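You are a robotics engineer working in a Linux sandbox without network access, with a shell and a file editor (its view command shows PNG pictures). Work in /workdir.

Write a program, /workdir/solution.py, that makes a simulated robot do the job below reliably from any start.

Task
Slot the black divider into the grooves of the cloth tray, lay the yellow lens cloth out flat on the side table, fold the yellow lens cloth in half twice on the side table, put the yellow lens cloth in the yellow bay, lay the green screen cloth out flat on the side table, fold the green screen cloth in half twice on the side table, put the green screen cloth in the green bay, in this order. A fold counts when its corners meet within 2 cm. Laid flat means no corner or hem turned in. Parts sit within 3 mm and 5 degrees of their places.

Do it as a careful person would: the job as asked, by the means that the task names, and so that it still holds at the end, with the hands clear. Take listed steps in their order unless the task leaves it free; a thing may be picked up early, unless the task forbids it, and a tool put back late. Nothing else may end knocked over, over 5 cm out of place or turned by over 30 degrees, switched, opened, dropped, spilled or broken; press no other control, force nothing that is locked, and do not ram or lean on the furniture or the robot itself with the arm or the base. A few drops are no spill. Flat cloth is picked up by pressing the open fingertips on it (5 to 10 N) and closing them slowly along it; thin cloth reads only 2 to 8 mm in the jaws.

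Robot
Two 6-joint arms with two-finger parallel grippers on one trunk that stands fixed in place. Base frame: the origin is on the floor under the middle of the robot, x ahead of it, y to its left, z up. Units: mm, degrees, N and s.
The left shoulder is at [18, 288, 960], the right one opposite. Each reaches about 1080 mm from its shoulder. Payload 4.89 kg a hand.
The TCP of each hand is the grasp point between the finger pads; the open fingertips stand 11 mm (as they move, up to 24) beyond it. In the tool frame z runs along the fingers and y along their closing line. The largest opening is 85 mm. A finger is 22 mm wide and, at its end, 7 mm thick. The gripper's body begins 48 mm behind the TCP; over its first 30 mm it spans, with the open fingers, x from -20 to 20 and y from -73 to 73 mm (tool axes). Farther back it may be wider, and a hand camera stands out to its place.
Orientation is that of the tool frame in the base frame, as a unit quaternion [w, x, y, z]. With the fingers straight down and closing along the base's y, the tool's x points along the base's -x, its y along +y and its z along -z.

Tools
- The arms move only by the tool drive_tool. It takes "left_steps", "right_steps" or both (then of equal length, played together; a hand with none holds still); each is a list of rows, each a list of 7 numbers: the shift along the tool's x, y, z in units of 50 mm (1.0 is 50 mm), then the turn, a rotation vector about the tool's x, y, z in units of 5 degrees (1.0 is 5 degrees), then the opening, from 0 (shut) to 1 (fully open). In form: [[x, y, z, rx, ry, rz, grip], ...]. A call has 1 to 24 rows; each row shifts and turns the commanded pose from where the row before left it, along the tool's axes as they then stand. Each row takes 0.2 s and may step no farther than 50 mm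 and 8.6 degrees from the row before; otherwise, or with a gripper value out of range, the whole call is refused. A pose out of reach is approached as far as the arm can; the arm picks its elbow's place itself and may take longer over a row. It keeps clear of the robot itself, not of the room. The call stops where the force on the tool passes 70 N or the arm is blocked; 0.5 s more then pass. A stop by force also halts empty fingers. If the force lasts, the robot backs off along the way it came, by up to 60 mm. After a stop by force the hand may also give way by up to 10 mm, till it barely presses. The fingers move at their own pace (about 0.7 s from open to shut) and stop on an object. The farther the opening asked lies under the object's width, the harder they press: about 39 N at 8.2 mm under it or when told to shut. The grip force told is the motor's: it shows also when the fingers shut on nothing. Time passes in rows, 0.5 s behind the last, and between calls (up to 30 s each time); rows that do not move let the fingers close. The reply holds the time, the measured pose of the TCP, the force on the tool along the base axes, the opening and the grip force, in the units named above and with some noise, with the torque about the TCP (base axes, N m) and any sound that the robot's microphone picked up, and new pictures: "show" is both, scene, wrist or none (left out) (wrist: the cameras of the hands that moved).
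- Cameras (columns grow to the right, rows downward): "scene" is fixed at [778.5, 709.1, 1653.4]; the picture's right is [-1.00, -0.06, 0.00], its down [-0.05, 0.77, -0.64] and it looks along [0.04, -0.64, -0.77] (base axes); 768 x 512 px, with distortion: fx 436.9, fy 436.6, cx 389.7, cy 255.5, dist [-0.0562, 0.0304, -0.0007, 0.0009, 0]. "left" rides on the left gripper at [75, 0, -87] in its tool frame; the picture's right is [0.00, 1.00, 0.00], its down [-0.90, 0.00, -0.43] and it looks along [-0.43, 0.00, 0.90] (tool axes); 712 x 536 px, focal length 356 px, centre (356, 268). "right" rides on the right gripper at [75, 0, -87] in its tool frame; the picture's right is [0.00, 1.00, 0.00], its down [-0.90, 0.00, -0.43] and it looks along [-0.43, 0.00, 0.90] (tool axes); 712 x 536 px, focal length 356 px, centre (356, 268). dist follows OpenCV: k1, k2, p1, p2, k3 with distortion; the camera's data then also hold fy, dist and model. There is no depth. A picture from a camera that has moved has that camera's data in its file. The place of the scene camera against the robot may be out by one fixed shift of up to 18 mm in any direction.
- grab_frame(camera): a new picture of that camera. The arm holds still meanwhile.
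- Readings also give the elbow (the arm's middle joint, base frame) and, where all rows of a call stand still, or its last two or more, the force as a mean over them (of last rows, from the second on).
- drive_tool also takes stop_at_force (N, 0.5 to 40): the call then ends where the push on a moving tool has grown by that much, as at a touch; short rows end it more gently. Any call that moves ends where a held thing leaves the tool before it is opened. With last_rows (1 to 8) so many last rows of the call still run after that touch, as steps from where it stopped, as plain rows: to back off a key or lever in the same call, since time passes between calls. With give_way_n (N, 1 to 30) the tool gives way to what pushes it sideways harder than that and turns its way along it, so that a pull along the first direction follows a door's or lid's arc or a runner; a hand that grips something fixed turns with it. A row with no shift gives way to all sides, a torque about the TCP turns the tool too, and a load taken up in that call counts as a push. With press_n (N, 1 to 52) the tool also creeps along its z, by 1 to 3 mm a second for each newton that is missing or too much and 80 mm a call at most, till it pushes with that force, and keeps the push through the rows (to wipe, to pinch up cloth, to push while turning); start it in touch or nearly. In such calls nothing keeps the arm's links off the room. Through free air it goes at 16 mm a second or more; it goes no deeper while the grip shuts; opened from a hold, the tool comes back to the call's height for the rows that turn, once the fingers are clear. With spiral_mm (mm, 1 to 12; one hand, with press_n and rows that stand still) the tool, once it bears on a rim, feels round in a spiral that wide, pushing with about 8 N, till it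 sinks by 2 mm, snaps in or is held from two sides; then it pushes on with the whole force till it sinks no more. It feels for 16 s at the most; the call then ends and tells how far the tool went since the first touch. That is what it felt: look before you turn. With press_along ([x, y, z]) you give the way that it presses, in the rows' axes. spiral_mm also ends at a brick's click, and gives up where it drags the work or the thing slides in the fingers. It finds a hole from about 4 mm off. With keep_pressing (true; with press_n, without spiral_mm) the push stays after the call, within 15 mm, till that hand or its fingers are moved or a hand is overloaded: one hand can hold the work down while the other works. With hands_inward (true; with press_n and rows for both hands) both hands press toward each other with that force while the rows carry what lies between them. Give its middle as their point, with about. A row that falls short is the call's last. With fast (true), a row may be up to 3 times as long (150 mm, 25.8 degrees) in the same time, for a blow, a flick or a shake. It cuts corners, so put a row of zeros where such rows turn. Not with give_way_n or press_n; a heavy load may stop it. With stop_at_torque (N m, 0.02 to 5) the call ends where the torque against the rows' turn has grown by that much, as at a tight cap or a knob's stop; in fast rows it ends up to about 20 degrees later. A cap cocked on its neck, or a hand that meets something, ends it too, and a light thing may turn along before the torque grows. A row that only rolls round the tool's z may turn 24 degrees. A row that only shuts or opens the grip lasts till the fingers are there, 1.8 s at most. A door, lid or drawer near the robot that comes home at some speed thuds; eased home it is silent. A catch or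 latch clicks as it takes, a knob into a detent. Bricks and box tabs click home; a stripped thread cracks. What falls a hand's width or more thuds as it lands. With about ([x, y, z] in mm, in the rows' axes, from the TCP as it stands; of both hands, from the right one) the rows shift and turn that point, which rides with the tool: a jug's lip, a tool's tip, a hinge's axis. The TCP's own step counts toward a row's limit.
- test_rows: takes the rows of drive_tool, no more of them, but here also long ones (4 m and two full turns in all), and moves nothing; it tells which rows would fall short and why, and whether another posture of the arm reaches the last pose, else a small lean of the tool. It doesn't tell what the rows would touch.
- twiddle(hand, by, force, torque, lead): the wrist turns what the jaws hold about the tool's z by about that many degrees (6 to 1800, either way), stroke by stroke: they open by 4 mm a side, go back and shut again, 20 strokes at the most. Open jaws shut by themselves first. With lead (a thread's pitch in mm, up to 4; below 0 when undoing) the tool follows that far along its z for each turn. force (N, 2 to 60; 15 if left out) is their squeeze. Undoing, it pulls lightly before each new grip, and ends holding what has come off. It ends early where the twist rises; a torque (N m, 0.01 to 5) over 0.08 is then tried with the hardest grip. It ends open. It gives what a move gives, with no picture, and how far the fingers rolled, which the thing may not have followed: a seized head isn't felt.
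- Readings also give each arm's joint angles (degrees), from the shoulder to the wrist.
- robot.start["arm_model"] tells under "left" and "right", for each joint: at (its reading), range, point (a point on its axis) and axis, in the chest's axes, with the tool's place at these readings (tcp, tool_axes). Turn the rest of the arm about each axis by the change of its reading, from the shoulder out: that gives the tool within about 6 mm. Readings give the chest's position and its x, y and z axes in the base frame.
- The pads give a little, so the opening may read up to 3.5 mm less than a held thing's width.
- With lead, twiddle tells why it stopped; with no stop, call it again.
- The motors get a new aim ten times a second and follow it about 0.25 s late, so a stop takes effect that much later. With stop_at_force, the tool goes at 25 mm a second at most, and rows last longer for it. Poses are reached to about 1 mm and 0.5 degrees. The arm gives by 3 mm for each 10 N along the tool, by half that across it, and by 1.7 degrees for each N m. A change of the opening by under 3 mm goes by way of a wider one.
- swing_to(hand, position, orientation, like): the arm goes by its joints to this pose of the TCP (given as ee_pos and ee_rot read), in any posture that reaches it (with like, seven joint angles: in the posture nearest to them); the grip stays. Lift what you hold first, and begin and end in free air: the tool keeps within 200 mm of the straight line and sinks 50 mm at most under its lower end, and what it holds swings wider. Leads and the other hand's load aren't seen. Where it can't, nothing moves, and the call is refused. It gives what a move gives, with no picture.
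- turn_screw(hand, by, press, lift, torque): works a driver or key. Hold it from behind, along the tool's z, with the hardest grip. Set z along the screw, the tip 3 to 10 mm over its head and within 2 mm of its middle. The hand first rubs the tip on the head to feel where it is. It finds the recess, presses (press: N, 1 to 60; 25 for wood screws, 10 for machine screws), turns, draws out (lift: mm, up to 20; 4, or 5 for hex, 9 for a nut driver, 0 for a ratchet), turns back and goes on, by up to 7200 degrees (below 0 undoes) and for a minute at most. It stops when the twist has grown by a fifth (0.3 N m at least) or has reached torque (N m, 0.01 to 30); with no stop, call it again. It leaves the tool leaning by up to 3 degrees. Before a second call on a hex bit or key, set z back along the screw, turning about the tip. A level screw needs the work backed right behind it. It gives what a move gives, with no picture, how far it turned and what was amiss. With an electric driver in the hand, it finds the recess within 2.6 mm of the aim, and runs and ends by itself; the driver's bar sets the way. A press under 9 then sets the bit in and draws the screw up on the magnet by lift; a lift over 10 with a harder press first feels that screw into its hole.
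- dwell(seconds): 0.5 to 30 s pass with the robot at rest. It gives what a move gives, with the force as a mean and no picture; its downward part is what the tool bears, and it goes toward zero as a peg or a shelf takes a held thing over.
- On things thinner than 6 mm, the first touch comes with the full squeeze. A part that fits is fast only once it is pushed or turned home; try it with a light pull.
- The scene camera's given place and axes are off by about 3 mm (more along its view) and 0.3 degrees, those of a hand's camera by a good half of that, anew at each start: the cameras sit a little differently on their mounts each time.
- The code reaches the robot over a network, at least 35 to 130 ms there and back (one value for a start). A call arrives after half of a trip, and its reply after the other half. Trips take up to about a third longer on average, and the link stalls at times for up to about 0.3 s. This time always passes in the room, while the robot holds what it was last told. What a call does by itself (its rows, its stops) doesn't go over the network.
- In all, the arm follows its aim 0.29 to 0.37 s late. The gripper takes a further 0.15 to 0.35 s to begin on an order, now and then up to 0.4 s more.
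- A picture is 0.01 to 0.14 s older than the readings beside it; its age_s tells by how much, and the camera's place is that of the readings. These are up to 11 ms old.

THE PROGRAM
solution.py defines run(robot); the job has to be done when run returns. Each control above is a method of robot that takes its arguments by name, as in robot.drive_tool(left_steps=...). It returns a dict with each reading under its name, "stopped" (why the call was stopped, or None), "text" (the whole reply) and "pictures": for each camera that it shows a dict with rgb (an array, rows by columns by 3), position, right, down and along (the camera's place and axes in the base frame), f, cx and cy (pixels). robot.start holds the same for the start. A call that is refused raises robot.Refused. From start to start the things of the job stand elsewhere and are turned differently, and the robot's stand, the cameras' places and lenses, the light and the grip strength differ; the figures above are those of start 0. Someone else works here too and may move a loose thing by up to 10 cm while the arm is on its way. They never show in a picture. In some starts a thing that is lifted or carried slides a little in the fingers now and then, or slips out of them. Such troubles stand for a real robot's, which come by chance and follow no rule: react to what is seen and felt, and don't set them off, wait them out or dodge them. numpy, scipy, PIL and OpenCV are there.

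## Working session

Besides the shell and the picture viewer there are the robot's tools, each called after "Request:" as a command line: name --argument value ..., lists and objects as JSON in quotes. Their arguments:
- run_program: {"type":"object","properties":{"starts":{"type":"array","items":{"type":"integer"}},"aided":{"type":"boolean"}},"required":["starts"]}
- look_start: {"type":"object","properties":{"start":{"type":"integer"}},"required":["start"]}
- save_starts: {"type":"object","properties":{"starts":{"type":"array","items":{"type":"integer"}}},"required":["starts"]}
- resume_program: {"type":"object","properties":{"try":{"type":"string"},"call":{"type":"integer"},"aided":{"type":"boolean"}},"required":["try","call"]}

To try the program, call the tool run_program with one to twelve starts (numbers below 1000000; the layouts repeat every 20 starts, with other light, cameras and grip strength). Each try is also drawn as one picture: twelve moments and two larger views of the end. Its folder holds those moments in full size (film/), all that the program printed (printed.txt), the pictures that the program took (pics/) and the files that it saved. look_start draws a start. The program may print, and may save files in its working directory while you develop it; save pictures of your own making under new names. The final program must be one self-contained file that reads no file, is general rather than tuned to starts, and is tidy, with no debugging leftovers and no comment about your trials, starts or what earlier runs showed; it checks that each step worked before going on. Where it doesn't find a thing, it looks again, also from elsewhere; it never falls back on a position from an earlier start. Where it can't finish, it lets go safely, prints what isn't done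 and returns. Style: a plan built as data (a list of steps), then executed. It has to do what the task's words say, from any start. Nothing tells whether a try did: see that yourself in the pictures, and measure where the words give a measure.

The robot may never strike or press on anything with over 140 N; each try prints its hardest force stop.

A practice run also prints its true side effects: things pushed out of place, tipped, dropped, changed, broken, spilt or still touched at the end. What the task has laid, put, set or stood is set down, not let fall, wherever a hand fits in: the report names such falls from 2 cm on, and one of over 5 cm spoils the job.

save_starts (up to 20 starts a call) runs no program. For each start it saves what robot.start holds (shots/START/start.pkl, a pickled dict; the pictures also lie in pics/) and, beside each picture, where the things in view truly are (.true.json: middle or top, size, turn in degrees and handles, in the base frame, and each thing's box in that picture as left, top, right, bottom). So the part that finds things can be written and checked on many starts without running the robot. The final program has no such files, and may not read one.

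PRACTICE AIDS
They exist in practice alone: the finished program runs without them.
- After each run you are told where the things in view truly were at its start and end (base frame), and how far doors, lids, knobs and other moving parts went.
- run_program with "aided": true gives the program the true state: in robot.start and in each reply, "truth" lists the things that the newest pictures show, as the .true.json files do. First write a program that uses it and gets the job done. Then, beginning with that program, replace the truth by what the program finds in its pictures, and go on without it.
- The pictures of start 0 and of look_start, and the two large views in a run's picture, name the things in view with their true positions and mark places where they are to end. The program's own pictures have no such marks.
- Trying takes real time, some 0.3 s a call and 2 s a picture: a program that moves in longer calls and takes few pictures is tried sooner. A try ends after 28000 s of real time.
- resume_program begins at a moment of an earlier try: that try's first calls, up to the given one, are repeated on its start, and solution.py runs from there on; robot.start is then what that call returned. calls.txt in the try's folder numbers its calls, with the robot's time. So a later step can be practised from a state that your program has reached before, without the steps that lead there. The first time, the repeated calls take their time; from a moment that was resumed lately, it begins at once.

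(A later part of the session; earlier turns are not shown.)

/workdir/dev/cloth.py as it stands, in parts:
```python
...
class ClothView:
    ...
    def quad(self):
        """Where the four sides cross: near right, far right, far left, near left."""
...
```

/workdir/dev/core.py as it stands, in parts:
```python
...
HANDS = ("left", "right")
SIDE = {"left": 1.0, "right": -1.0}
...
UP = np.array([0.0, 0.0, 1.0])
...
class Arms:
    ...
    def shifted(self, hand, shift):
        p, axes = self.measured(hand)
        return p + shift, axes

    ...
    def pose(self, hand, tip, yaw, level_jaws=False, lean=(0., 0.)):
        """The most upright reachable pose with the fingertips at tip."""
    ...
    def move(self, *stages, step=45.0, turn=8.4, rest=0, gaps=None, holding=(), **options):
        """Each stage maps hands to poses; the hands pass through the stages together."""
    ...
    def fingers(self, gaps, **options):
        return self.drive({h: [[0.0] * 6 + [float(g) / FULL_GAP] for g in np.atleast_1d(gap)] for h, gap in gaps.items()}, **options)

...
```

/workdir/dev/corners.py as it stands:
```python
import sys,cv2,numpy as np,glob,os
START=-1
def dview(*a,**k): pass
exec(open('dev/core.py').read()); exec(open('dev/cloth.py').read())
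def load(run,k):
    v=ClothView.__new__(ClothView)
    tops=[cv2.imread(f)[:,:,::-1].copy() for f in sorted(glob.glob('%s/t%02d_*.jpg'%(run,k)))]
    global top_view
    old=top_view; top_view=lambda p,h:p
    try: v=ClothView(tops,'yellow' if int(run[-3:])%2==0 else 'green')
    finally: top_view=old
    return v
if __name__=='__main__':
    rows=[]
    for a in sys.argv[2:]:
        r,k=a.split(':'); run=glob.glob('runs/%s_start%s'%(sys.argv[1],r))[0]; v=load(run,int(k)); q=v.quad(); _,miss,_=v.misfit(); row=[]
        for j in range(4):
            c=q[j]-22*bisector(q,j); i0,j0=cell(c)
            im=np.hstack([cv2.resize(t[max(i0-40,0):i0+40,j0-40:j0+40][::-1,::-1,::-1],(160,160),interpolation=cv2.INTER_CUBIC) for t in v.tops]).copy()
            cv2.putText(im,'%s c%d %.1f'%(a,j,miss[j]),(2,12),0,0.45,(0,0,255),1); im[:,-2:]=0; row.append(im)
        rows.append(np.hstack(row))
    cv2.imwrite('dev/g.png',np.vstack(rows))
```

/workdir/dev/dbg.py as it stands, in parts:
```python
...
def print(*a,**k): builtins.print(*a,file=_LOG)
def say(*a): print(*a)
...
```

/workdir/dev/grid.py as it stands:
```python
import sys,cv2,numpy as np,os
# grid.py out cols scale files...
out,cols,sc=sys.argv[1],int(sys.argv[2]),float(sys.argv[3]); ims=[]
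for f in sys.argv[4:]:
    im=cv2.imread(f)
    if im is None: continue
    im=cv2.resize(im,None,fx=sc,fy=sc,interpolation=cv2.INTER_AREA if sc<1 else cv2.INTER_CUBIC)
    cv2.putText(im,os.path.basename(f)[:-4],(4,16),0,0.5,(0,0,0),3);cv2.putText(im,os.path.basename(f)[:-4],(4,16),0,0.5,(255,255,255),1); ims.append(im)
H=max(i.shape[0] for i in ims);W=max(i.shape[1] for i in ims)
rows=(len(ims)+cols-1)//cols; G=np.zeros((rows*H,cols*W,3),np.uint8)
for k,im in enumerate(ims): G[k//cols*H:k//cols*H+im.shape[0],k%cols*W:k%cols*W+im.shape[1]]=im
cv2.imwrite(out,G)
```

View /workdir/dev/g.png

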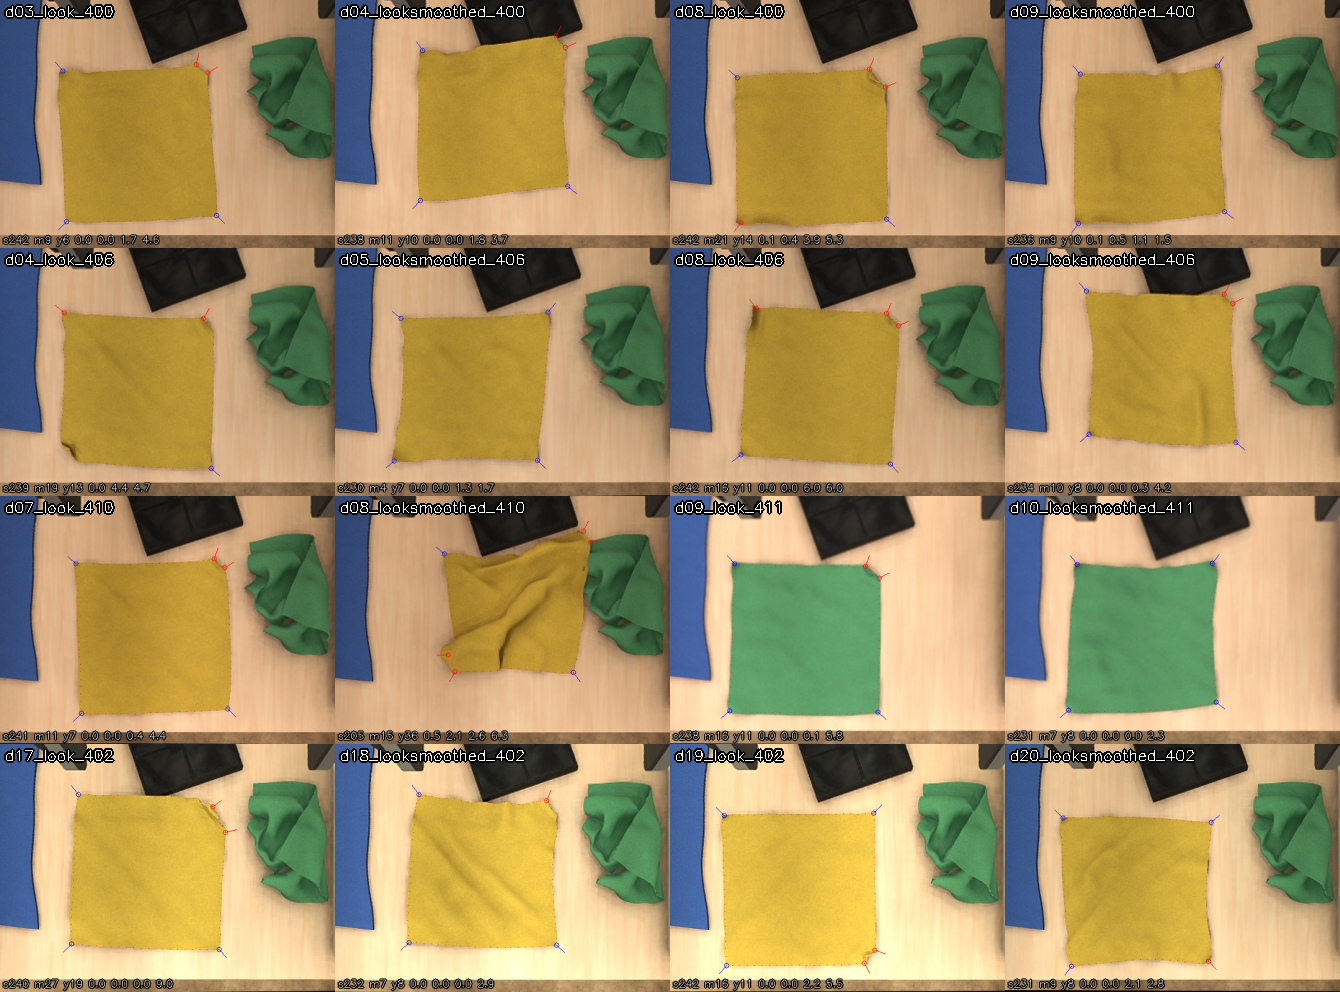

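```bash
cd /workdir; R=runs/011_start; ls ${R}403 | tr '\n' ' '; python dev/grid.py dev/g.png 4 0.47 ${R}403/d2[6-9]* ${R}403/d3* ${R}405/d2[4-9]* ${R}405/d3* ; grep -A40 "lookquarter" ${R}405/log.txt | grep -v "^     " | cut -c1-170; grep -n -i -E "STOP" ${R}403/log.txt | cut -c1-220 | head
```

```text
calls.txt d01_look_403.png d02_trail_403.png d03_apex_403.png d04_look_403.png d05_trail_403.png d06_apex_403.png d07_look_403.png d08_trail_403.png d09_apex_403.png d10_look_403.png d11_trail_403.png d12_look_403.png d13_trail_403.png d14_look_403.png d15_trail_403.png d16_apex_403.png d17_look_403.png d18_look_403.png d19_looksmoothed_403.png d20_look_403.png d21_pfold1l_403.png d22_pfold1r_403.png d23_f1l_403.png d24_f1r_403.png d25_lookhalf_403.png d26_half_403.png d27_pfold2l_403.png d28_f2l_403.png d29_lookquarter_403.png d30_quarter_403.png d31_pushed_403.png d32_openr_403.png d33_clampr_403.png d34_hangr_403.png d35_downr_403.png d36_bay_403.png film film.png log.txt pics printed.txt solution.py t01_0.jpg t01_1.jpg t02_0.jpg t03_0.jpg t04_0.jpg t04_1.jpg t05_0.jpg t06_0.jpg t07_0.jpg t07_1.jpg t08_0.jpg t09_0.jpg t10_0.jpg t10_1.jpg t11_0.jpg t12_0.jpg t12_1.jpg t13_0.jpg t14_0.jpg t14_1.jpg t15_0.jpg t16_0.jpg t17_0.jpg t17_1.jpg t18_0.jpg t18_1.jpg t19_0.jpg t19_1.jpg t20_0.jpg t20_1.jpg t25_0.jpg t25_1.jpg t29_0.jpg t29_1.jpg t31_0.jpg   view d27 lookquarter side 121 sides [129, 119, 130, 106] miss [3.6, 3.0, 3.0, 0.1] stray 3.1
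#167 drive 4.5s clk 438.1 L[8] [619, 296, 1022] e2 F[-0.6, -0.5, 0.1] g85.1 R[8] [727, -104, 884] e2 F[-0.1, 0.7, 0.8] g85.0
#168 drive 1.7s clk 439.9 L[5] [620, 295, 1024] e1 F[-0.3, -0.8, -0.1] g85.1 R[5] [787, -110, 766] e0 F[0.0, -1.1, -0.3] g56.2
#169 drive 1.1s clk 441.1 R[2] [787, -110, 764] e2 F[0.1, 0.6, 0.8] g56.2
#170 drive 8.1s clk 443.6 R[9] [718, -110, 760] e5 F[1.5, -1.2, 3.6] g56.1
#171 drive 4.8s clk 445.1 R[4] [724, -110, 798] e2 F[-0.4, 0.0, -0.7] g55.9
#172 drive 3.7s clk 447.3 R[7] [656, -98, 995] e1 F[0.4, 0.6, 1.2] g85.1
  view d29 pushed side 123 sides [130, 125, 130, 111] miss [6.4, 5.3, 2.9, 1.4] stray 6.4
#173 drive 4.5s clk 451.5 R[17] [594, -105, 761] e1 F[1.1, 0.0, -1.0] g72.0
#174 drive 47.5s clk 463.4 R[4] [594, -105, 763] e2 F[1.8, 0.5, 4.8] g4.5
#175 drive 18.1s clk 466.2 R[10] [639, -104, 909] e2 F[0.0, -0.3, 0.7] g3.7
PINCH stow [('r', 4.5, 3.7)]
#176 drive 21.1s clk 470.1 R[16] [905, -430, 930] e1 F[0.5, -0.1, 0.5] g3.7
#177 drive 21.6s clk 474.3 R[17] [906, -410, 777] e6 F[-2.4, -1.4, 9.6] g4.0
#178 drive 11.9s clk 476.6 R[1] [906, -410, 781] e9 F[-0.6, -2.2, 6.4] g19.6
#179 drive 13.5s clk 479.5 R[11] [904, -370, 862] e9 F[-0.1, -0.3, -0.2] g19.9
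#180 drive 4.7s clk 481.5 L[6] [620, 295, 1024] e1 F[0.2, 0.7, 0.4] g85.1 R[6] [930, -455, 914] e0 F[-0.1, -0.1, 0.2] g84.9
real 1744.970534324646
34:#25 drive 14.0s clk 72.0 L[24] [691, 54, 1011] e64 F[-0.3, -1.7, -0.4] g3.3 R[24] [691, -145, 1012] e64 F[-0.4, 2.4, -0.2] g2.5 STOP row 10 (right hand): the force on the tool change
70:#47 drive 15.3s clk 129.1 L[24] [691, 79, 1012] e39 F[0.9, -1.6, 0.2] g3.1 R[24] [690, -170, 1011] e38 F[0.2, 1.6, 0.0] g2.7 STOP row 15 (right hand): the force on the tool change
85:#57 drive 13.4s clk 154.8 L[24] [690, 42, 1010] e76 F[-0.3, -1.1, 0.0] g3.1 R[24] [689, -132, 1011] e76 F[0.6, 1.1, -0.8] g2.6 STOP row 6 (right hand): the force on the tool changed
113:#75 drive 14.6s clk 205.6 L[24] [692, 65, 1011] e54 F[-0.4, -1.2, 0.5] g3.2 R[24] [690, -154, 1011] e54 F[-0.8, 1.8, 0.4] g2.8 STOP row 13 (right hand): the force on the tool change
128:#85 drive 5.0s clk 229.7 L[24] [688, 36, 1010] e82 F[-0.3, -1.7, 0.9] g3.2 R[24] [691, -125, 1011] e84 F[-0.4, 1.6, 0.0] g2.8 STOP row 3 (left hand): the force on the tool changed 
198:#127 drive 16.1s clk 342.4 L[24] [690, 98, 1011] e21 F[0.2, -2.1, -0.7] g2.0 R[24] [690, -188, 1011] e20 F[1.2, 1.9, -0.7] g2.6 STOP row 17 (right hand): the force on the tool change
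```

View /workdir/dev/g.png

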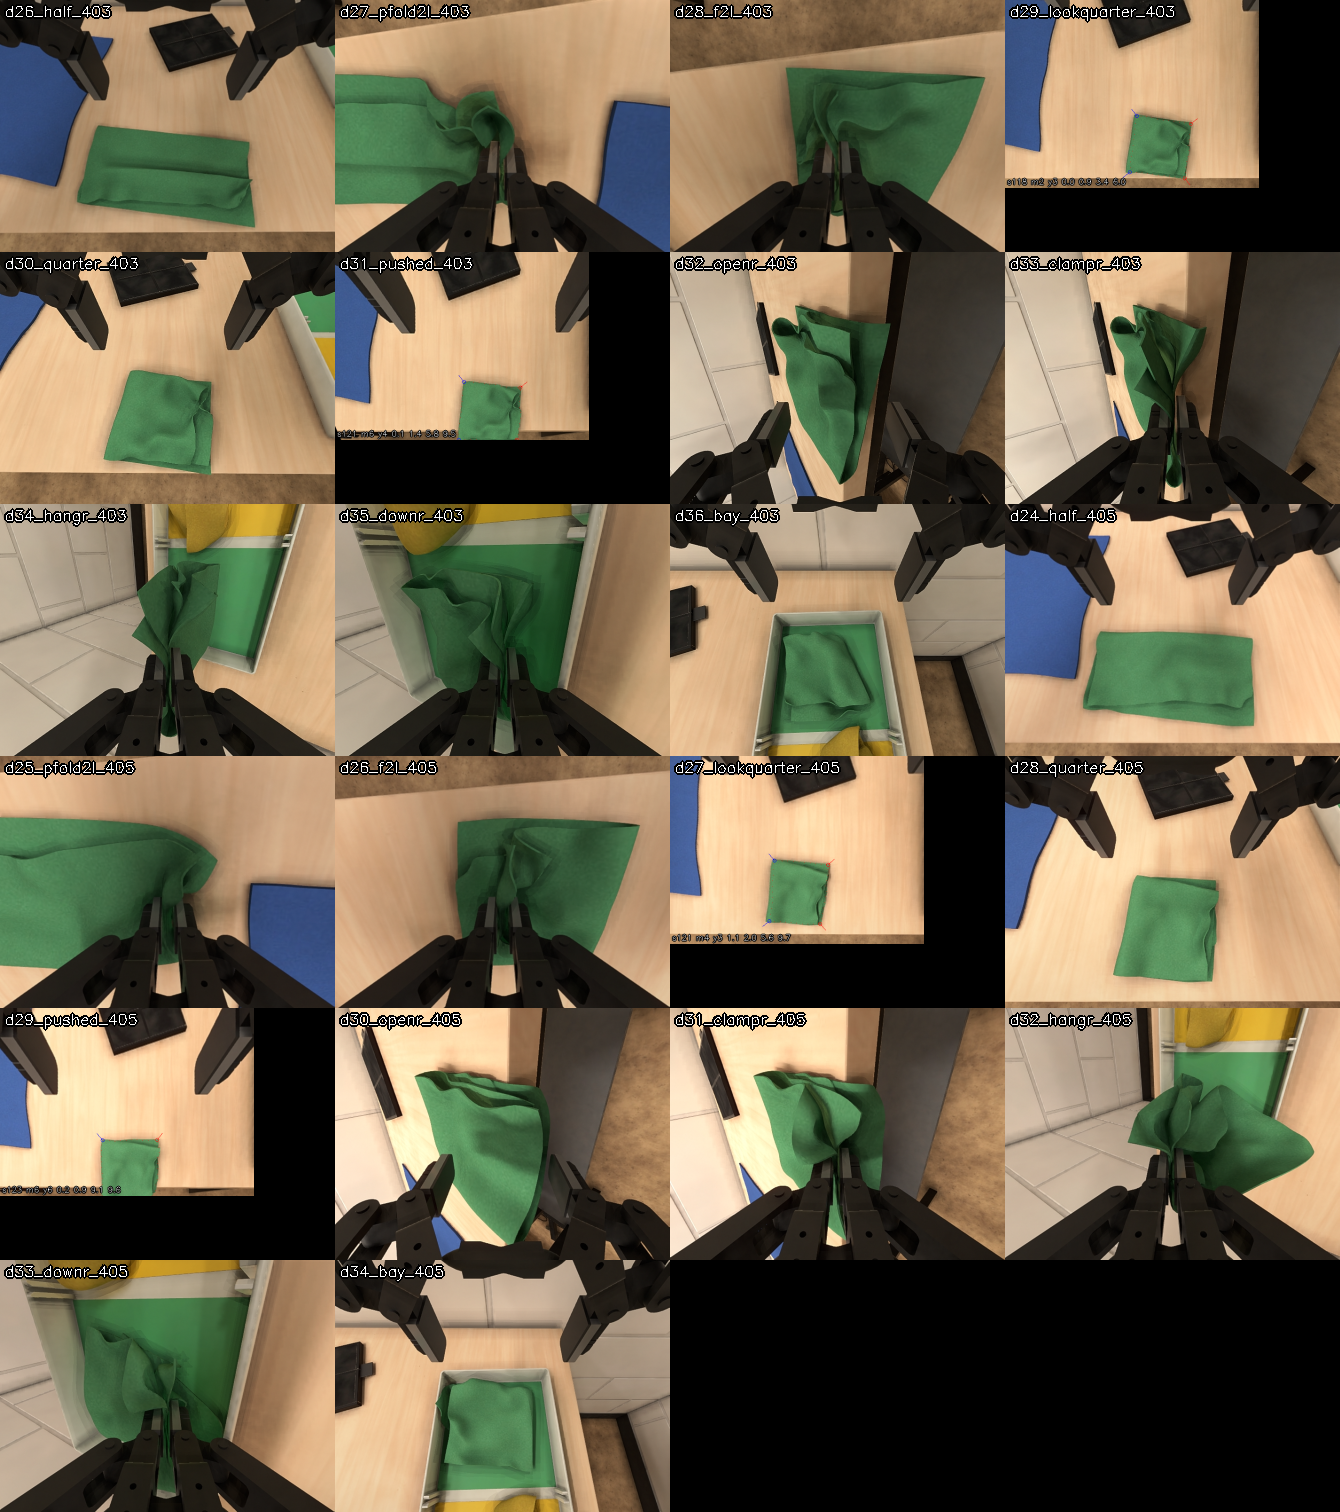

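```bash
cd /workdir; cat > dev/slide.py <<'EOF'
import sys,re
sys.argv=sys.argv[:1]+sys.argv[1:]
exec(open('dev/corners.py').read().split("if __name__")[0])
for d in sorted(glob.glob('runs/01[01]_*')):
    L=[l.split() for l in open(d+'/log.txt') if l.strip().startswith('view')]
    for i,p in enumerate(L):
        if p[2]=='lookhalf':
            for j in (i-1,i,i+1):
                print(d[-3:],L[j][2].ljust(12),np.round(load(d,int(L[j][1][1:])).quad()).astype(int).tolist())
EOF
python dev/slide.py; python dev/grid.py dev/g.png 4 0.47 runs/01[01]_*/d*_half_*
```

```text
303 look         [[640, -171], [875, -173], [872, 68], [636, 74]]
303 lookhalf     [[645, -171], [760, -173], [759, 75], [639, 70]]
303 lookquarter  [[615, -188], [747, -216], [753, -73], [640, -58]]
306 look         [[629, -164], [869, -167], [877, 76], [633, 82]]
306 lookhalf     [[630, -165], [749, -161], [742, 85], [622, 79]]
306 lookquarter  [[629, -170], [748, -165], [748, -43], [622, -48]]
307 look         [[635, -170], [877, -167], [874, 72], [632, 67]]
307 lookhalf     [[639, -170], [757, -168], [750, 76], [633, 72]]
307 lookquarter  [[637, -168], [757, -172], [757, -53], [637, -50]]
308 look         [[633, -164], [874, -173], [884, 65], [643, 80]]
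308 lookhalf     [[646, -160], [764, -166], [765, 80], [646, 80]]
308 lookquarter  [[656, -174], [781, -144], [772, -38], [643, -21]]
309 look         [[634, -161], [872, -165], [869, 78], [632, 80]]
309 lookhalf     [[643, -163], [763, -160], [752, 86], [637, 77]]
309 lookquarter  [[641, -165], [758, -161], [757, -37], [637, -45]]
311 look         [[636, -152], [870, -154], [875, 79], [636, 92]]
311 lookhalf     [[635, -152], [750, -156], [751, 91], [637, 89]]
311 lookquarter  [[640, -198], [742, -183], [744, -66], [624, -61]]
403 look         [[661, -167], [888, -137], [873, 105], [636, 70]]
403 lookhalf     [[618, -182], [734, -195], [764, 47], [646, 55]]
403 lookquarter  [[610, -213], [725, -226], [744, -111], [626, -97]]
405 look         [[653, -156], [886, -156], [893, 84], [654, 82]]
405 lookhalf     [[628, -153], [758, -170], [768, 76], [653, 83]]
405 lookquarter  [[630, -152], [758, -169], [768, -51], [638, -46]]
```

View /workdir/dev/g.png

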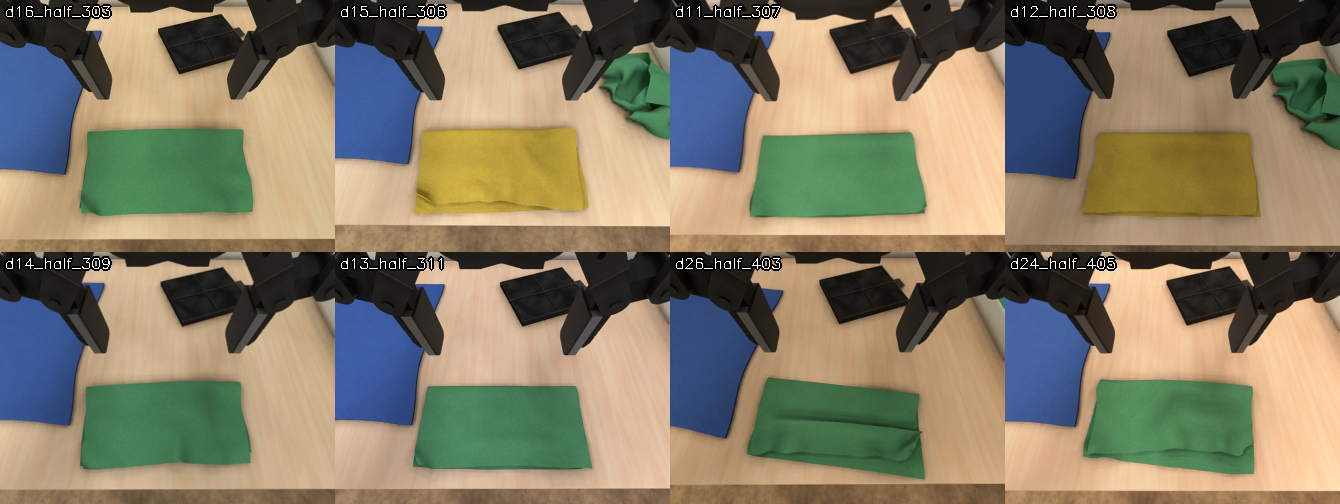

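```bash
cd /workdir; R=runs/011_start403; python dev/grid.py dev/g.png 5 0.5 $R/d0* $R/d1* $R/d20*
```

```text
(no output)
```

View /workdir/dev/g.png

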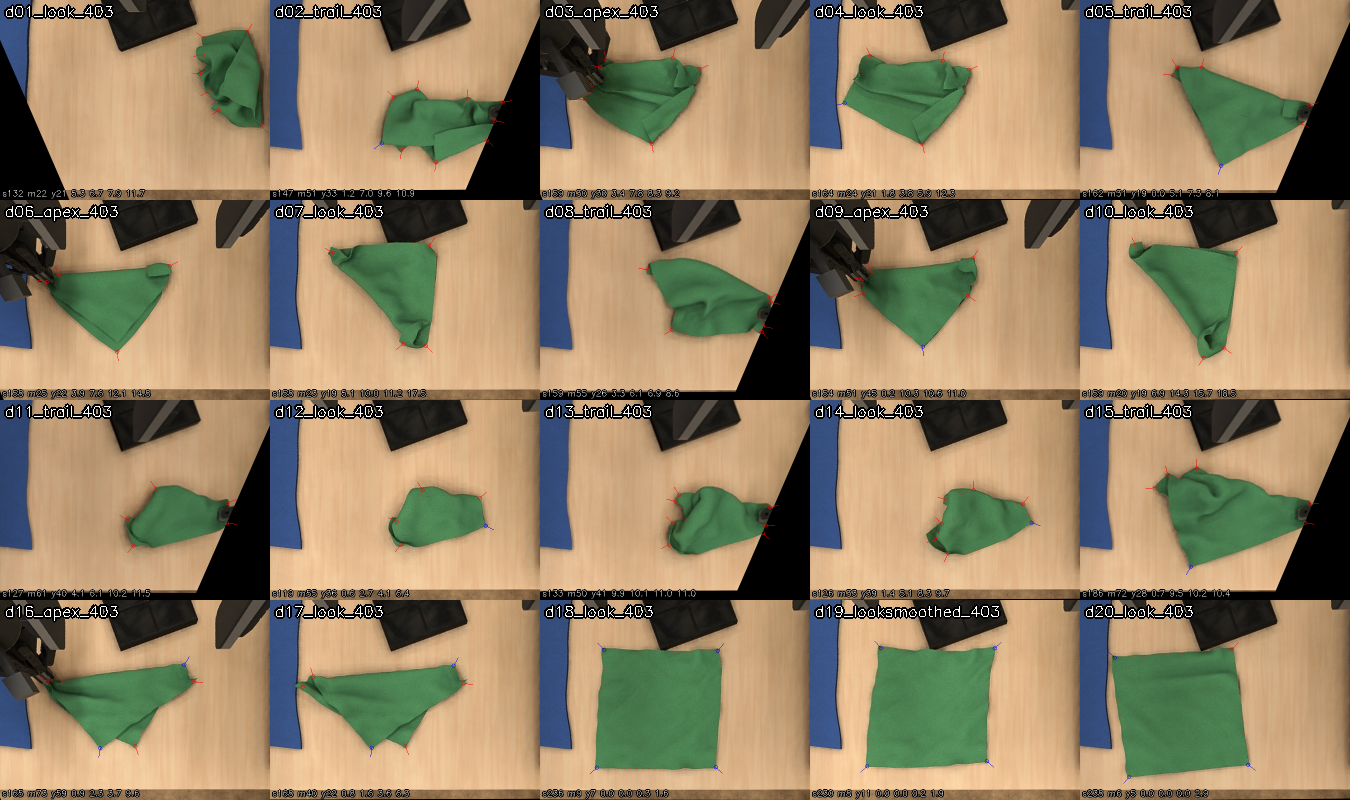

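```bash
cd /workdir; cat > dev/exp6.py <<'EOF'

def find(arms,name):
    for o in arms.now.get('truth') or []:
        if o['name']==name: return o
def run(robot):
    arms=Arms(robot); out={}
    d=find(arms,'black divider'); x,y,_=d['centre']; yaw=d['yaw']
    r=arms.move({h:arms.pose(h,[690,SIDE[h]*190,1130],0) for h in HANDS},gaps=dict.fromkeys(HANDS,85),rest=1,show='wrist')
    out['survey']=r['pictures']; out['truth']=r['truth']
    r=arms.move({'left':arms.pose('left',[620,300,1050],0),'right':arms.pose('right',[x,y,890],yaw+180)},rest=1,show='wrist')
    out['divider']=r['pictures']['right']
    r=arms.move({'right':arms.pose('right',[820,-455,890],90)},rest=1,show='wrist')
    out['tray']=r['pictures']['right']
    r=arms.move({'right':arms.pose('right',[820,-455,970],90)},rest=1,show='wrist')
    out['tray2']=r['pictures']['right']
    arms.move({'right':arms.pose('right',[x,y,890],yaw+180)},{'right':arms.pose('right',[x,y,768],yaw+180)},gaps={'right':34})
    r=arms.fingers({'right':[0]},show='wrist'); out['held0']=r['pictures']['right']
    arms.move({'right':arms.shifted('right',70*UP)},step=20)
    r=arms.move({'right':arms.pose('right',[820,-455,850],90)},rest=1,show='wrist'); out['held1']=r['pictures']['right']; say('T',find(arms,'black divider'))
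    arms.move({'right':arms.pose('right',[820,-455,810],90)},step=20)
    r=arms.move({'right':arms.pose('right',[820,-455,762],90)},step=5,stop_at_force=6)
    arms.fingers({'right':[30]})
    r=arms.move({'right':arms.pose('right',[820,-455,890],90)},gaps={'right':30}); r=arms.fingers({'right':[85]},show='wrist'); out['seated']=r['pictures']['right']; say('T',find(arms,'black divider'))
    for o in r['truth']: say(o)
    st=d
    r=arms.move({'left':arms.pose('left',[x,y,900],yaw),'right':arms.pose('right',[620,-420,1050],0)},rest=1,show='wrist'); out['stand']=r['pictures']['left']
    pickle.dump(out,open('data.pkl','wb'))
EOF
cat dev/core.py dev/dbg.py dev/exp6.py > solution.py
```

```text
(no output)
```

Request:
run_program --starts '[512,513,514,515,516,517,518,519,524,525,528,531]' --aided true

```text
start 512: the program ran to its end; ended at 32 s after 14 calls; force stops 0; side effects: none; picture: runs/012_start512/film.png
truly, at the start (base frame, mm): black divider middle [698.0, -210.0, 767.0], turned -109.0 degrees; yellow lens cloth middle [875.0, 17.0, 759.0]; side table top [860.0, -35.0, 740.0], turned 0.0 degrees; yellow bay top [734.0, -455.0, 744.0], turned -90.0 degrees; green screen cloth middle [827.0, -300.0, 757.0]; green bay top [905.0, -455.0, 744.0], turned -90.0 degrees; microfibre cloth middle [861.0, 271.0, 743.0]; cloth tray middle [820.0, -455.0, 760.0], turned -90.0 degrees; divider stand middle [699.0, -209.0, 747.0], turned -109.0 degrees
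truly, at the end (base frame, mm): black divider middle [820.0, -454.0, 767.0], turned -90.0 degrees; yellow lens cloth middle [875.0, 17.0, 759.0]; side table top [860.0, -35.0, 740.0], turned 0.0 degrees; yellow bay top [734.0, -455.0, 744.0], turned -90.0 degrees; green screen cloth middle [827.0, -300.0, 757.0]; green bay top [905.0, -455.0, 744.0], turned -90.0 degrees; divider stand middle [699.0, -209.0, 747.0], turned -109.0 degrees; cloth tray middle [820.0, -455.0, 760.0], turned -90.0 degrees; new carbon filter middle [981.0, -136.0, 745.0], turned 20.0 degrees

start 513: the program ran to its end; ended at 31 s after 14 calls; force stops 0; side effects: none; picture: runs/012_start513/film.png
truly, at the start (base frame, mm): black divider middle [673.0, -210.0, 767.0], turned -77.0 degrees; yellow lens cloth middle [875.0, 17.0, 759.0]; side table top [860.0, -35.0, 740.0], turned 0.0 degrees; yellow bay top [734.0, -455.0, 744.0], turned -90.0 degrees; green screen cloth middle [827.0, -300.0, 757.0]; green bay top [905.0, -455.0, 744.0], turned -90.0 degrees; divider stand middle [672.0, -209.0, 747.0], turned -77.0 degrees; cloth tray middle [820.0, -455.0, 760.0], turned -90.0 degrees
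truly, at the end (base frame, mm): black divider middle [821.0, -454.0, 767.0], turned -90.0 degrees; yellow lens cloth middle [875.0, 17.0, 759.0]; side table top [860.0, -35.0, 740.0], turned 0.0 degrees; yellow bay top [735.0, -455.0, 744.0], turned -90.0 degrees; green screen cloth middle [827.0, -300.0, 757.0]; green bay top [906.0, -455.0, 744.0], turned -90.0 degrees; divider stand middle [672.0, -209.0, 747.0], turned -77.0 degrees; cloth tray middle [820.0, -455.0, 760.0], turned -90.0 degrees; new carbon filter middle [981.0, -136.0, 745.0], turned 20.0 degrees

start 514: the program ran to its end; ended at 30 s after 14 calls; force stops 0; side effects: none; picture: runs/012_start514/film.png
truly, at the start (base frame, mm): black divider middle [721.0, -204.0, 767.0], turned -102.0 degrees; yellow lens cloth middle [875.0, 17.0, 759.0]; side table top [860.0, -35.0, 740.0], turned 0.0 degrees; yellow bay top [734.0, -455.0, 744.0], turned -90.0 degrees; green screen cloth middle [827.0, -300.0, 757.0]; green bay top [905.0, -455.0, 744.0], turned -90.0 degrees; divider stand middle [722.0, -203.0, 747.0], turned -102.0 degrees; cloth tray middle [820.0, -455.0, 760.0], turned -90.0 degrees; microfibre cloth middle [861.0, 271.0, 743.0]
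truly, at the end (base frame, mm): black divider middle [820.0, -454.0, 767.0], turned -90.0 degrees; yellow lens cloth middle [875.0, 17.0, 759.0]; side table top [860.0, -35.0, 740.0], turned 0.0 degrees; yellow bay top [734.0, -455.0, 744.0], turned -90.0 degrees; green screen cloth middle [827.0, -300.0, 757.0]; green bay top [905.0, -455.0, 744.0], turned -90.0 degrees; divider stand middle [722.0, -203.0, 747.0], turned -102.0 degrees; cloth tray middle [820.0, -455.0, 760.0], turned -90.0 degrees; new carbon filter middle [981.0, -136.0, 745.0], turned 20.0 degrees

start 515: the program ran to its end; ended at 29 s after 14 calls; force stops 0; side effects: none; picture: runs/012_start515/film.png
truly, at the start (base frame, mm): black divider middle [736.0, -168.0, 767.0], turned -88.0 degrees; yellow lens cloth middle [875.0, 17.0, 759.0]; side table top [860.0, -35.0, 740.0], turned 0.0 degrees; yellow bay top [734.0, -455.0, 744.0], turned -90.0 degrees; green screen cloth middle [827.0, -300.0, 757.0]; green bay top [905.0, -455.0, 744.0], turned -90.0 degrees; cloth tray middle [820.0, -455.0, 760.0], turned -90.0 degrees; divider stand middle [736.0, -167.0, 747.0], turned -88.0 degrees; microfibre cloth middle [861.0, 271.0, 743.0]
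truly, at the end (base frame, mm): black divider middle [820.0, -454.0, 767.0], turned -90.0 degrees; yellow lens cloth middle [875.0, 17.0, 759.0]; side table top [860.0, -35.0, 740.0], turned 0.0 degrees; yellow bay top [734.0, -455.0, 744.0], turned -90.0 degrees; green screen cloth middle [827.0, -300.0, 757.0]; green bay top [905.0, -455.0, 744.0], turned -90.0 degrees; divider stand middle [737.0, -167.0, 747.0], turned -88.0 degrees; new carbon filter middle [981.0, -136.0, 745.0], turned 20.0 degrees; cloth tray middle [820.0, -455.0, 760.0], turned -90.0 degrees

start 516: the program ran to its end; ended at 30 s after 14 calls; force stops 0; side effects: none; picture: runs/012_start516/film.png
truly, at the start (base frame, mm): black divider middle [733.0, -211.0, 767.0], turned -91.0 degrees; yellow lens cloth middle [875.0, 17.0, 759.0]; side table top [860.0, -35.0, 740.0], turned 0.0 degrees; yellow bay top [734.0, -455.0, 744.0], turned -90.0 degrees; green screen cloth middle [828.0, -299.0, 757.0]; green bay top [905.0, -455.0, 744.0], turned -90.0 degrees; divider stand middle [733.0, -210.0, 747.0], turned -91.0 degrees; cloth tray middle [820.0, -455.0, 760.0], turned -90.0 degrees; microfibre cloth middle [861.0, 271.0, 743.0]
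truly, at the end (base frame, mm): black divider middle [820.0, -456.0, 767.0], turned -90.0 degrees; yellow lens cloth middle [875.0, 17.0, 759.0]; side table top [860.0, -35.0, 740.0], turned 0.0 degrees; yellow bay top [734.0, -455.0, 744.0], turned -90.0 degrees; green screen cloth middle [828.0, -299.0, 757.0]; green bay top [905.0, -455.0, 744.0], turned -90.0 degrees; divider stand middle [735.0, -210.0, 747.0], turned -90.0 degrees; cloth tray middle [820.0, -455.0, 760.0], turned -90.0 degrees; new carbon filter middle [981.0, -136.0, 745.0], turned 20.0 degrees

start 517: the program ran to its end; ended at 31 s after 14 calls; force stops 0; side effects: none; picture: runs/012_start517/film.png
truly, at the start (base frame, mm): black divider middle [648.0, -209.0, 767.0], turned -90.0 degrees; yellow lens cloth middle [875.0, 17.0, 759.0]; side table top [860.0, -35.0, 740.0], turned 0.0 degrees; yellow bay top [734.0, -455.0, 744.0], turned -90.0 degrees; green screen cloth middle [827.0, -300.0, 757.0]; green bay top [905.0, -455.0, 744.0], turned -90.0 degrees; divider stand middle [647.0, -208.0, 747.0], turned -90.0 degrees; cloth tray middle [820.0, -455.0, 760.0], turned -90.0 degrees
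truly, at the end (base frame, mm): black divider middle [820.0, -456.0, 767.0], turned -90.0 degrees; yellow lens cloth middle [875.0, 17.0, 759.0]; side table top [860.0, -35.0, 740.0], turned 0.0 degrees; yellow bay top [735.0, -455.0, 744.0], turned -90.0 degrees; green screen cloth middle [827.0, -300.0, 757.0]; green bay top [906.0, -455.0, 744.0], turned -90.0 degrees; divider stand middle [648.0, -208.0, 747.0], turned -90.0 degrees; cloth tray middle [820.0, -455.0, 760.0], turned -90.0 degrees; new carbon filter middle [981.0, -136.0, 745.0], turned 20.0 degrees

start 518: the program ran to its end; ended at 32 s after 14 calls; force stops 0; side effects: none; picture: runs/012_start518/film.png
truly, at the start (base frame, mm): black divider middle [698.0, -186.0, 767.0], turned -77.0 degrees; yellow lens cloth middle [875.0, 17.0, 759.0]; side table top [860.0, -35.0, 740.0], turned 0.0 degrees; yellow bay top [734.0, -455.0, 744.0], turned -90.0 degrees; green screen cloth middle [827.0, -300.0, 757.0]; green bay top [905.0, -455.0, 744.0], turned -90.0 degrees; divider stand middle [698.0, -184.0, 747.0], turned -77.0 degrees
truly, at the end (base frame, mm): black divider middle [820.0, -455.0, 767.0], turned -90.0 degrees; yellow lens cloth middle [875.0, 17.0, 759.0]; side table top [860.0, -35.0, 740.0], turned 0.0 degrees; yellow bay top [735.0, -455.0, 744.0], turned -90.0 degrees; green screen cloth middle [827.0, -300.0, 757.0]; green bay top [906.0, -455.0, 744.0], turned -90.0 degrees; divider stand middle [697.0, -185.0, 747.0], turned -77.0 degrees; new carbon filter middle [981.0, -136.0, 745.0], turned 20.0 degrees; cloth tray middle [820.0, -455.0, 760.0], turned -90.0 degrees

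start 519: the program ran to its end; ended at 31 s after 14 calls; force stops 0; side effects: none; picture: runs/012_start519/film.png
truly, at the start (base frame, mm): black divider middle [662.0, -204.0, 767.0], turned -100.0 degrees; yellow lens cloth middle [875.0, 17.0, 759.0]; side table top [860.0, -35.0, 740.0], turned 0.0 degrees; yellow bay top [734.0, -455.0, 744.0], turned -90.0 degrees; green screen cloth middle [827.0, -300.0, 757.0]; green bay top [905.0, -455.0, 744.0], turned -90.0 degrees; cloth tray middle [820.0, -455.0, 760.0], turned -90.0 degrees; divider stand middle [663.0, -203.0, 747.0], turned -100.0 degrees
truly, at the end (base frame, mm): black divider middle [820.0, -455.0, 767.0], turned -90.0 degrees; yellow lens cloth middle [875.0, 17.0, 759.0]; yellow bay top [735.0, -455.0, 744.0], turned -90.0 degrees; green screen cloth middle [827.0, -300.0, 757.0]; green bay top [906.0, -455.0, 744.0], turned -90.0 degrees; divider stand middle [663.0, -203.0, 747.0], turned -100.0 degrees; cloth tray middle [820.0, -455.0, 760.0], turned -90.0 degrees; new carbon filter middle [981.0, -136.0, 745.0], turned 20.0 degrees

start 524: the program ran to its end; ended at 32 s after 14 calls; force stops 0; side effects: none; picture: runs/012_start524/film.png
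truly, at the start (base frame, mm): black divider middle [689.0, -163.0, 767.0], turned -108.0 degrees; yellow lens cloth middle [875.0, 17.0, 759.0]; side table top [860.0, -35.0, 740.0], turned 0.0 degrees; yellow bay top [734.0, -455.0, 744.0], turned -90.0 degrees; green screen cloth middle [827.0, -300.0, 757.0]; green bay top [905.0, -455.0, 744.0], turned -90.0 degrees; divider stand middle [689.0, -161.0, 747.0], turned -108.0 degrees; cloth tray middle [820.0, -455.0, 760.0], turned -90.0 degrees; microfibre cloth middle [861.0, 271.0, 743.0]
truly, at the end (base frame, mm): black divider middle [820.0, -454.0, 767.0], turned -90.0 degrees; yellow lens cloth middle [875.0, 17.0, 759.0]; side table top [860.0, -35.0, 740.0], turned 0.0 degrees; yellow bay top [734.0, -455.0, 744.0], turned -90.0 degrees; green screen cloth middle [827.0, -300.0, 757.0]; green bay top [905.0, -455.0, 744.0], turned -90.0 degrees; divider stand middle [689.0, -161.0, 747.0], turned -108.0 degrees; new carbon filter middle [981.0, -136.0, 745.0], turned 20.0 degrees; cloth tray middle [820.0, -455.0, 760.0], turned -90.0 degrees

start 525: the program ran to its end; ended at 30 s after 14 calls; force stops 0; side effects: none; picture: runs/012_start525/film.png
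truly, at the start (base frame, mm): black divider middle [731.0, -179.0, 767.0], turned -122.0 degrees; yellow lens cloth middle [875.0, 17.0, 759.0]; side table top [860.0, -35.0, 740.0], turned 0.0 degrees; yellow bay top [734.0, -455.0, 744.0], turned -90.0 degrees; green screen cloth middle [827.0, -300.0, 757.0]; green bay top [905.0, -455.0, 744.0], turned -90.0 degrees; divider stand middle [732.0, -178.0, 747.0], turned -122.0 degrees
truly, at the end (base frame, mm): black divider middle [820.0, -454.0, 767.0], turned -90.0 degrees; yellow lens cloth middle [875.0, 17.0, 759.0]; side table top [860.0, -35.0, 740.0], turned 0.0 degrees; yellow bay top [735.0, -455.0, 744.0], turned -90.0 degrees; green screen cloth middle [827.0, -300.0, 757.0]; green bay top [906.0, -455.0, 744.0], turned -90.0 degrees; divider stand middle [734.0, -179.0, 747.0], turned -122.0 degrees; new carbon filter middle [981.0, -136.0, 745.0], turned 20.0 degrees; cloth tray middle [820.0, -455.0, 760.0], turned -90.0 degrees

start 528: the program ran to its end; ended at 31 s after 15 calls; force stops 0; side effects: none; picture: runs/012_start528/film.png
truly, at the start (base frame, mm): black divider middle [708.0, -196.0, 767.0], turned -113.0 degrees; yellow lens cloth middle [875.0, 17.0, 759.0]; side table top [860.0, -35.0, 740.0], turned 0.0 degrees; yellow bay top [734.0, -455.0, 744.0], turned -90.0 degrees; green screen cloth middle [827.0, -300.0, 757.0]; green bay top [905.0, -455.0, 744.0], turned -90.0 degrees; divider stand middle [708.0, -195.0, 747.0], turned -113.0 degrees
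truly, at the end (base frame, mm): black divider middle [756.0, -266.0, 746.0], turned -119.0 degrees; yellow lens cloth middle [875.0, 17.0, 759.0]; side table top [860.0, -35.0, 740.0], turned 0.0 degrees; yellow bay top [734.0, -455.0, 744.0], turned -90.0 degrees; green screen cloth middle [827.0, -300.0, 755.0]; green bay top [905.0, -455.0, 744.0], turned -90.0 degrees; divider stand middle [708.0, -195.0, 747.0], turned -113.0 degrees; new carbon filter middle [981.0, -136.0, 745.0], turned 20.0 degrees; cloth tray middle [820.0, -455.0, 760.0], turned -90.0 degrees

start 531: the program ran to its end; ended at 29 s after 14 calls; force stops 0; side effects: none; picture: runs/012_start531/film.png
truly, at the start (base frame, mm): black divider middle [666.0, -176.0, 767.0], turned -88.0 degrees; yellow lens cloth middle [875.0, 17.0, 759.0]; side table top [860.0, -35.0, 740.0], turned 0.0 degrees; yellow bay top [734.0, -455.0, 744.0], turned -90.0 degrees; green screen cloth middle [827.0, -300.0, 757.0]; green bay top [905.0, -455.0, 744.0], turned -90.0 degrees; divider stand middle [666.0, -174.0, 747.0], turned -88.0 degrees; cloth tray middle [820.0, -455.0, 760.0], turned -90.0 degrees
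truly, at the end (base frame, mm): black divider middle [820.0, -455.0, 767.0], turned -90.0 degrees; yellow lens cloth middle [875.0, 17.0, 759.0]; side table top [860.0, -35.0, 740.0], turned 0.0 degrees; yellow bay top [735.0, -455.0, 744.0], turned -90.0 degrees; green screen cloth middle [827.0, -300.0, 757.0]; green bay top [906.0, -455.0, 744.0], turned -90.0 degrees; divider stand middle [665.0, -174.0, 747.0], turned -88.0 degrees; new carbon filter middle [981.0, -136.0, 745.0], turned 20.0 degrees; cloth tray middle [820.0, -455.0, 760.0], turned -90.0 degrees
```

```bash
cd /workdir; cut -c1-260 runs/012_start528/log.txt | head -20; tail -12 runs/012_start512/log.txt | cut -c1-250; cat runs/012_start528/calls.txt | cut -c1-200| head -20; python - <<'EOF'
import pickle,cv2,numpy as np
ims=[]
for s,keys in ((512,['sl','sr','divider','tray','held0','held1','seated','stand']),(528,['held0','held1','seated','stand'])):
    d=pickle.load(open('runs/012_start%d/data.pkl'%s,'rb')); d['sl']=d['survey']['left']; d['sr']=d['survey']['right']
    for k in keys: cv2.imwrite('/tmp/%d_%s.png'%(s,k),d[k]['rgb'][:,:,::-1]); ims.append('/tmp/%d_%s.png'%(s,k))
import subprocess; subprocess.run(['python','dev/grid.py','dev/g.png','4','0.5']+ims)
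EOF
```

```text
#1 drive 3.2s clk 2.5 L[9] [691, 191, 1154] e2 F[0.5, -0.7, 0.4] g85.2 R[9] [690, -190, 1154] e1 F[-0.2, -0.5, 0.1] g85.2
#2 drive 3.4s clk 5.2 L[10] [620, 299, 1074] e1 F[-0.5, 0.2, 0.0] g85.2 R[10] [708, -196, 912] e2 F[-0.3, 0.2, 0.6] g85.2
#3 drive 3.2s clk 7.7 R[9] [820, -455, 916] e2 F[0.1, 0.0, 0.1] g85.2
#4 drive 2.5s clk 9.2 R[4] [820, -455, 992] e2 F[0.2, 0.3, -0.2] g85.2
#5 drive 1.6s clk 12.1 R[11] [709, -196, 792] e1 F[-0.7, 0.5, 0.2] g33.9
#6 drive 2.6s clk 13.5 R[1] [709, -196, 792] e1 F[-0.1, -0.1, 0.1] g3.0
#7 drive 1.5s clk 15.2 R[5] [708, -197, 864] e2 F[0.1, 1.0, 0.3] g3.0
#8 drive 4.2s clk 17.3 R[9] [802, -408, 872] e51 F[0.0, -0.9, -0.4] g0.0 STOP row 8 (right hand): the held thing left the tool;
#9 drive 2.1s clk 18.8 R[4] [819, -454, 874] e1 F[0.8, 0.6, -0.4] g0.0
T {'name': 'black divider', 'centre': [756.0, -266.0, 746.0], 'size': [160.0, 3.0, 46.0], 'yaw': -119.0, 'tilt': 80, 'foot_top_z': [740.0, 751.0]}
#10 drive 0.9s clk 20.1 R[3] [820, -455, 834] e1 F[0.2, -0.7, 0.0] g0.0
#11 drive 1.7s clk 22.8 R[10] [820, -454, 786] e1 F[0.3, 0.4, 0.4] g0.0
#12 drive 1.4s clk 24.2 R[1] [820, -454, 786] e1 F[1.2, 0.0, 0.3] g30.0
#13 drive 0.9s clk 25.7 R[4] [820, -454, 914] e1 F[0.3, -0.3, 0.3] g30.0
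#14 drive 2.0s clk 27.4 R[1] [820, -454, 914] e1 F[-0.2, -0.3, 0.5] g85.2
T {'name': 'black divider', 'centre': [756.0, -266.0, 746.0], 'size': [160.0, 3.0, 46.0], 'yaw': -119.0, 'tilt': 80, 'foot_top_z': [740.0, 751.0]}
{'name': 'black divider', 'centre': [756.0, -266.0, 746.0], 'size': [160.0, 3.0, 46.0], 'yaw': -119.0, 'tilt': 80, 'foot_top_z': [740.0, 751.0]}
{'name': 'yellow lens cloth', 'centre': [875.0, 17.0, 759.0], 'corners': [[803.0, 70.0, 746.0], [797.0, -41.0, 741.0], [900.0, -33.0, 749.0], [968.0, 49.0, 764.0]], 'top_z': 796.0}
{'name': 'yellow bay', 'top': [734.0, -455.0, 744.0], 'size': [162.0, 163.0], 'yaw': -90.0}
{'name': 'green screen cloth', 'centre': [827.0, -300.0, 755.0], 'corners': [[916.0, -234.0, 741.0], [766.0, -257.0, 744.0], [740.0, -361.0, 750.0], [920.0, -320.0, 757.0]], 'top_z': 784.0}
T {'name': 'black divider', 'centre': [820.0, -454.0, 767.0], 'size': [160.0, 3.0, 46.0], 'yaw': -90.0, 'tilt': 0, 'foot_top_z': [744.0, 790.0]}
{'name': 'black divider', 'centre': [820.0, -454.0, 767.0], 'size': [160.0, 3.0, 46.0], 'yaw': -90.0, 'tilt': 0, 'foot_top_z': [744.0, 790.0]}
{'name': 'yellow lens cloth', 'centre': [875.0, 17.0, 759.0], 'corners': [[803.0, 70.0, 746.0], [797.0, -41.0, 741.0], [900.0, -33.0, 749.0], [968.0, 49.0, 764.0]], 'top_z': 796.0}
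{'name': 'side table', 'top': [860.0, -35.0, 740.0], 'size': [440.0, 1000.0], 'yaw': 0.0}
{'name': 'yellow bay', 'top': [734.0, -455.0, 744.0], 'size': [162.0, 163.0], 'yaw': -90.0}
{'name': 'green screen cloth', 'centre': [827.0, -300.0, 757.0], 'corners': [[916.0, -234.0, 741.0], [771.0, -255.0, 755.0], [734.0, -349.0, 745.0], [922.0, -322.0, 754.0]], 'top_z': 796.0}
{'name': 'green bay', 'top': [905.0, -455.0, 744.0], 'size': [162.0, 163.0], 'yaw': -90.0}
{'name': 'cloth tray', 'centre': [820.0, -455.0, 760.0], 'size': [168.0, 340.0, 40.0], 'yaw': -90.0, 'tilt': 0, 'foot_top_z': [740.0, 780.0]}
{'name': 'divider stand', 'centre': [699.0, -209.0, 747.0], 'size': [168.0, 40.0, 14.0], 'yaw': -109.0, 'tilt': 0, 'foot_top_z': [740.0, 754.0]}
{'name': 'new carbon filter', 'centre': [981.0, -136.0, 745.0], 'size': [134.0, 10.0, 182.0], 'yaw': 20.0, 'tilt': 90, 'foot_top_z': [740.0, 750.0]}
{'name': 'microfibre cloth', 'centre': [861.0, 271.0, 743.0], 'corners': [[1023.0, 426.0, 744.0], [700.0, 428.0, 743.0], [691.0, 105.0, 743.0], [1015.0, 103.0, 743.0]], 'top_z': 745.0}
#14 drive 4.1s clk 31.6 L[15] [700, -209, 926] e3 F[-0.4, 0.4, -0.2] g85.1 R[15] [622, -417, 1075] e4 F[-0.2, 0.4, 0.2] g85.3
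1 2.5 s drive_tool
2 5.2 s drive_tool
3 7.7 s drive_tool
4 9.2 s drive_tool
5 12.1 s drive_tool
6 13.5 s drive_tool
7 15.2 s drive_tool
8 17.3 s drive_tool
9 18.8 s drive_tool
10 20.1 s drive_tool
11 22.8 s drive_tool
12 24.2 s drive_tool
13 25.7 s drive_tool
14 27.4 s drive_tool
15 31.3 s drive_tool
```

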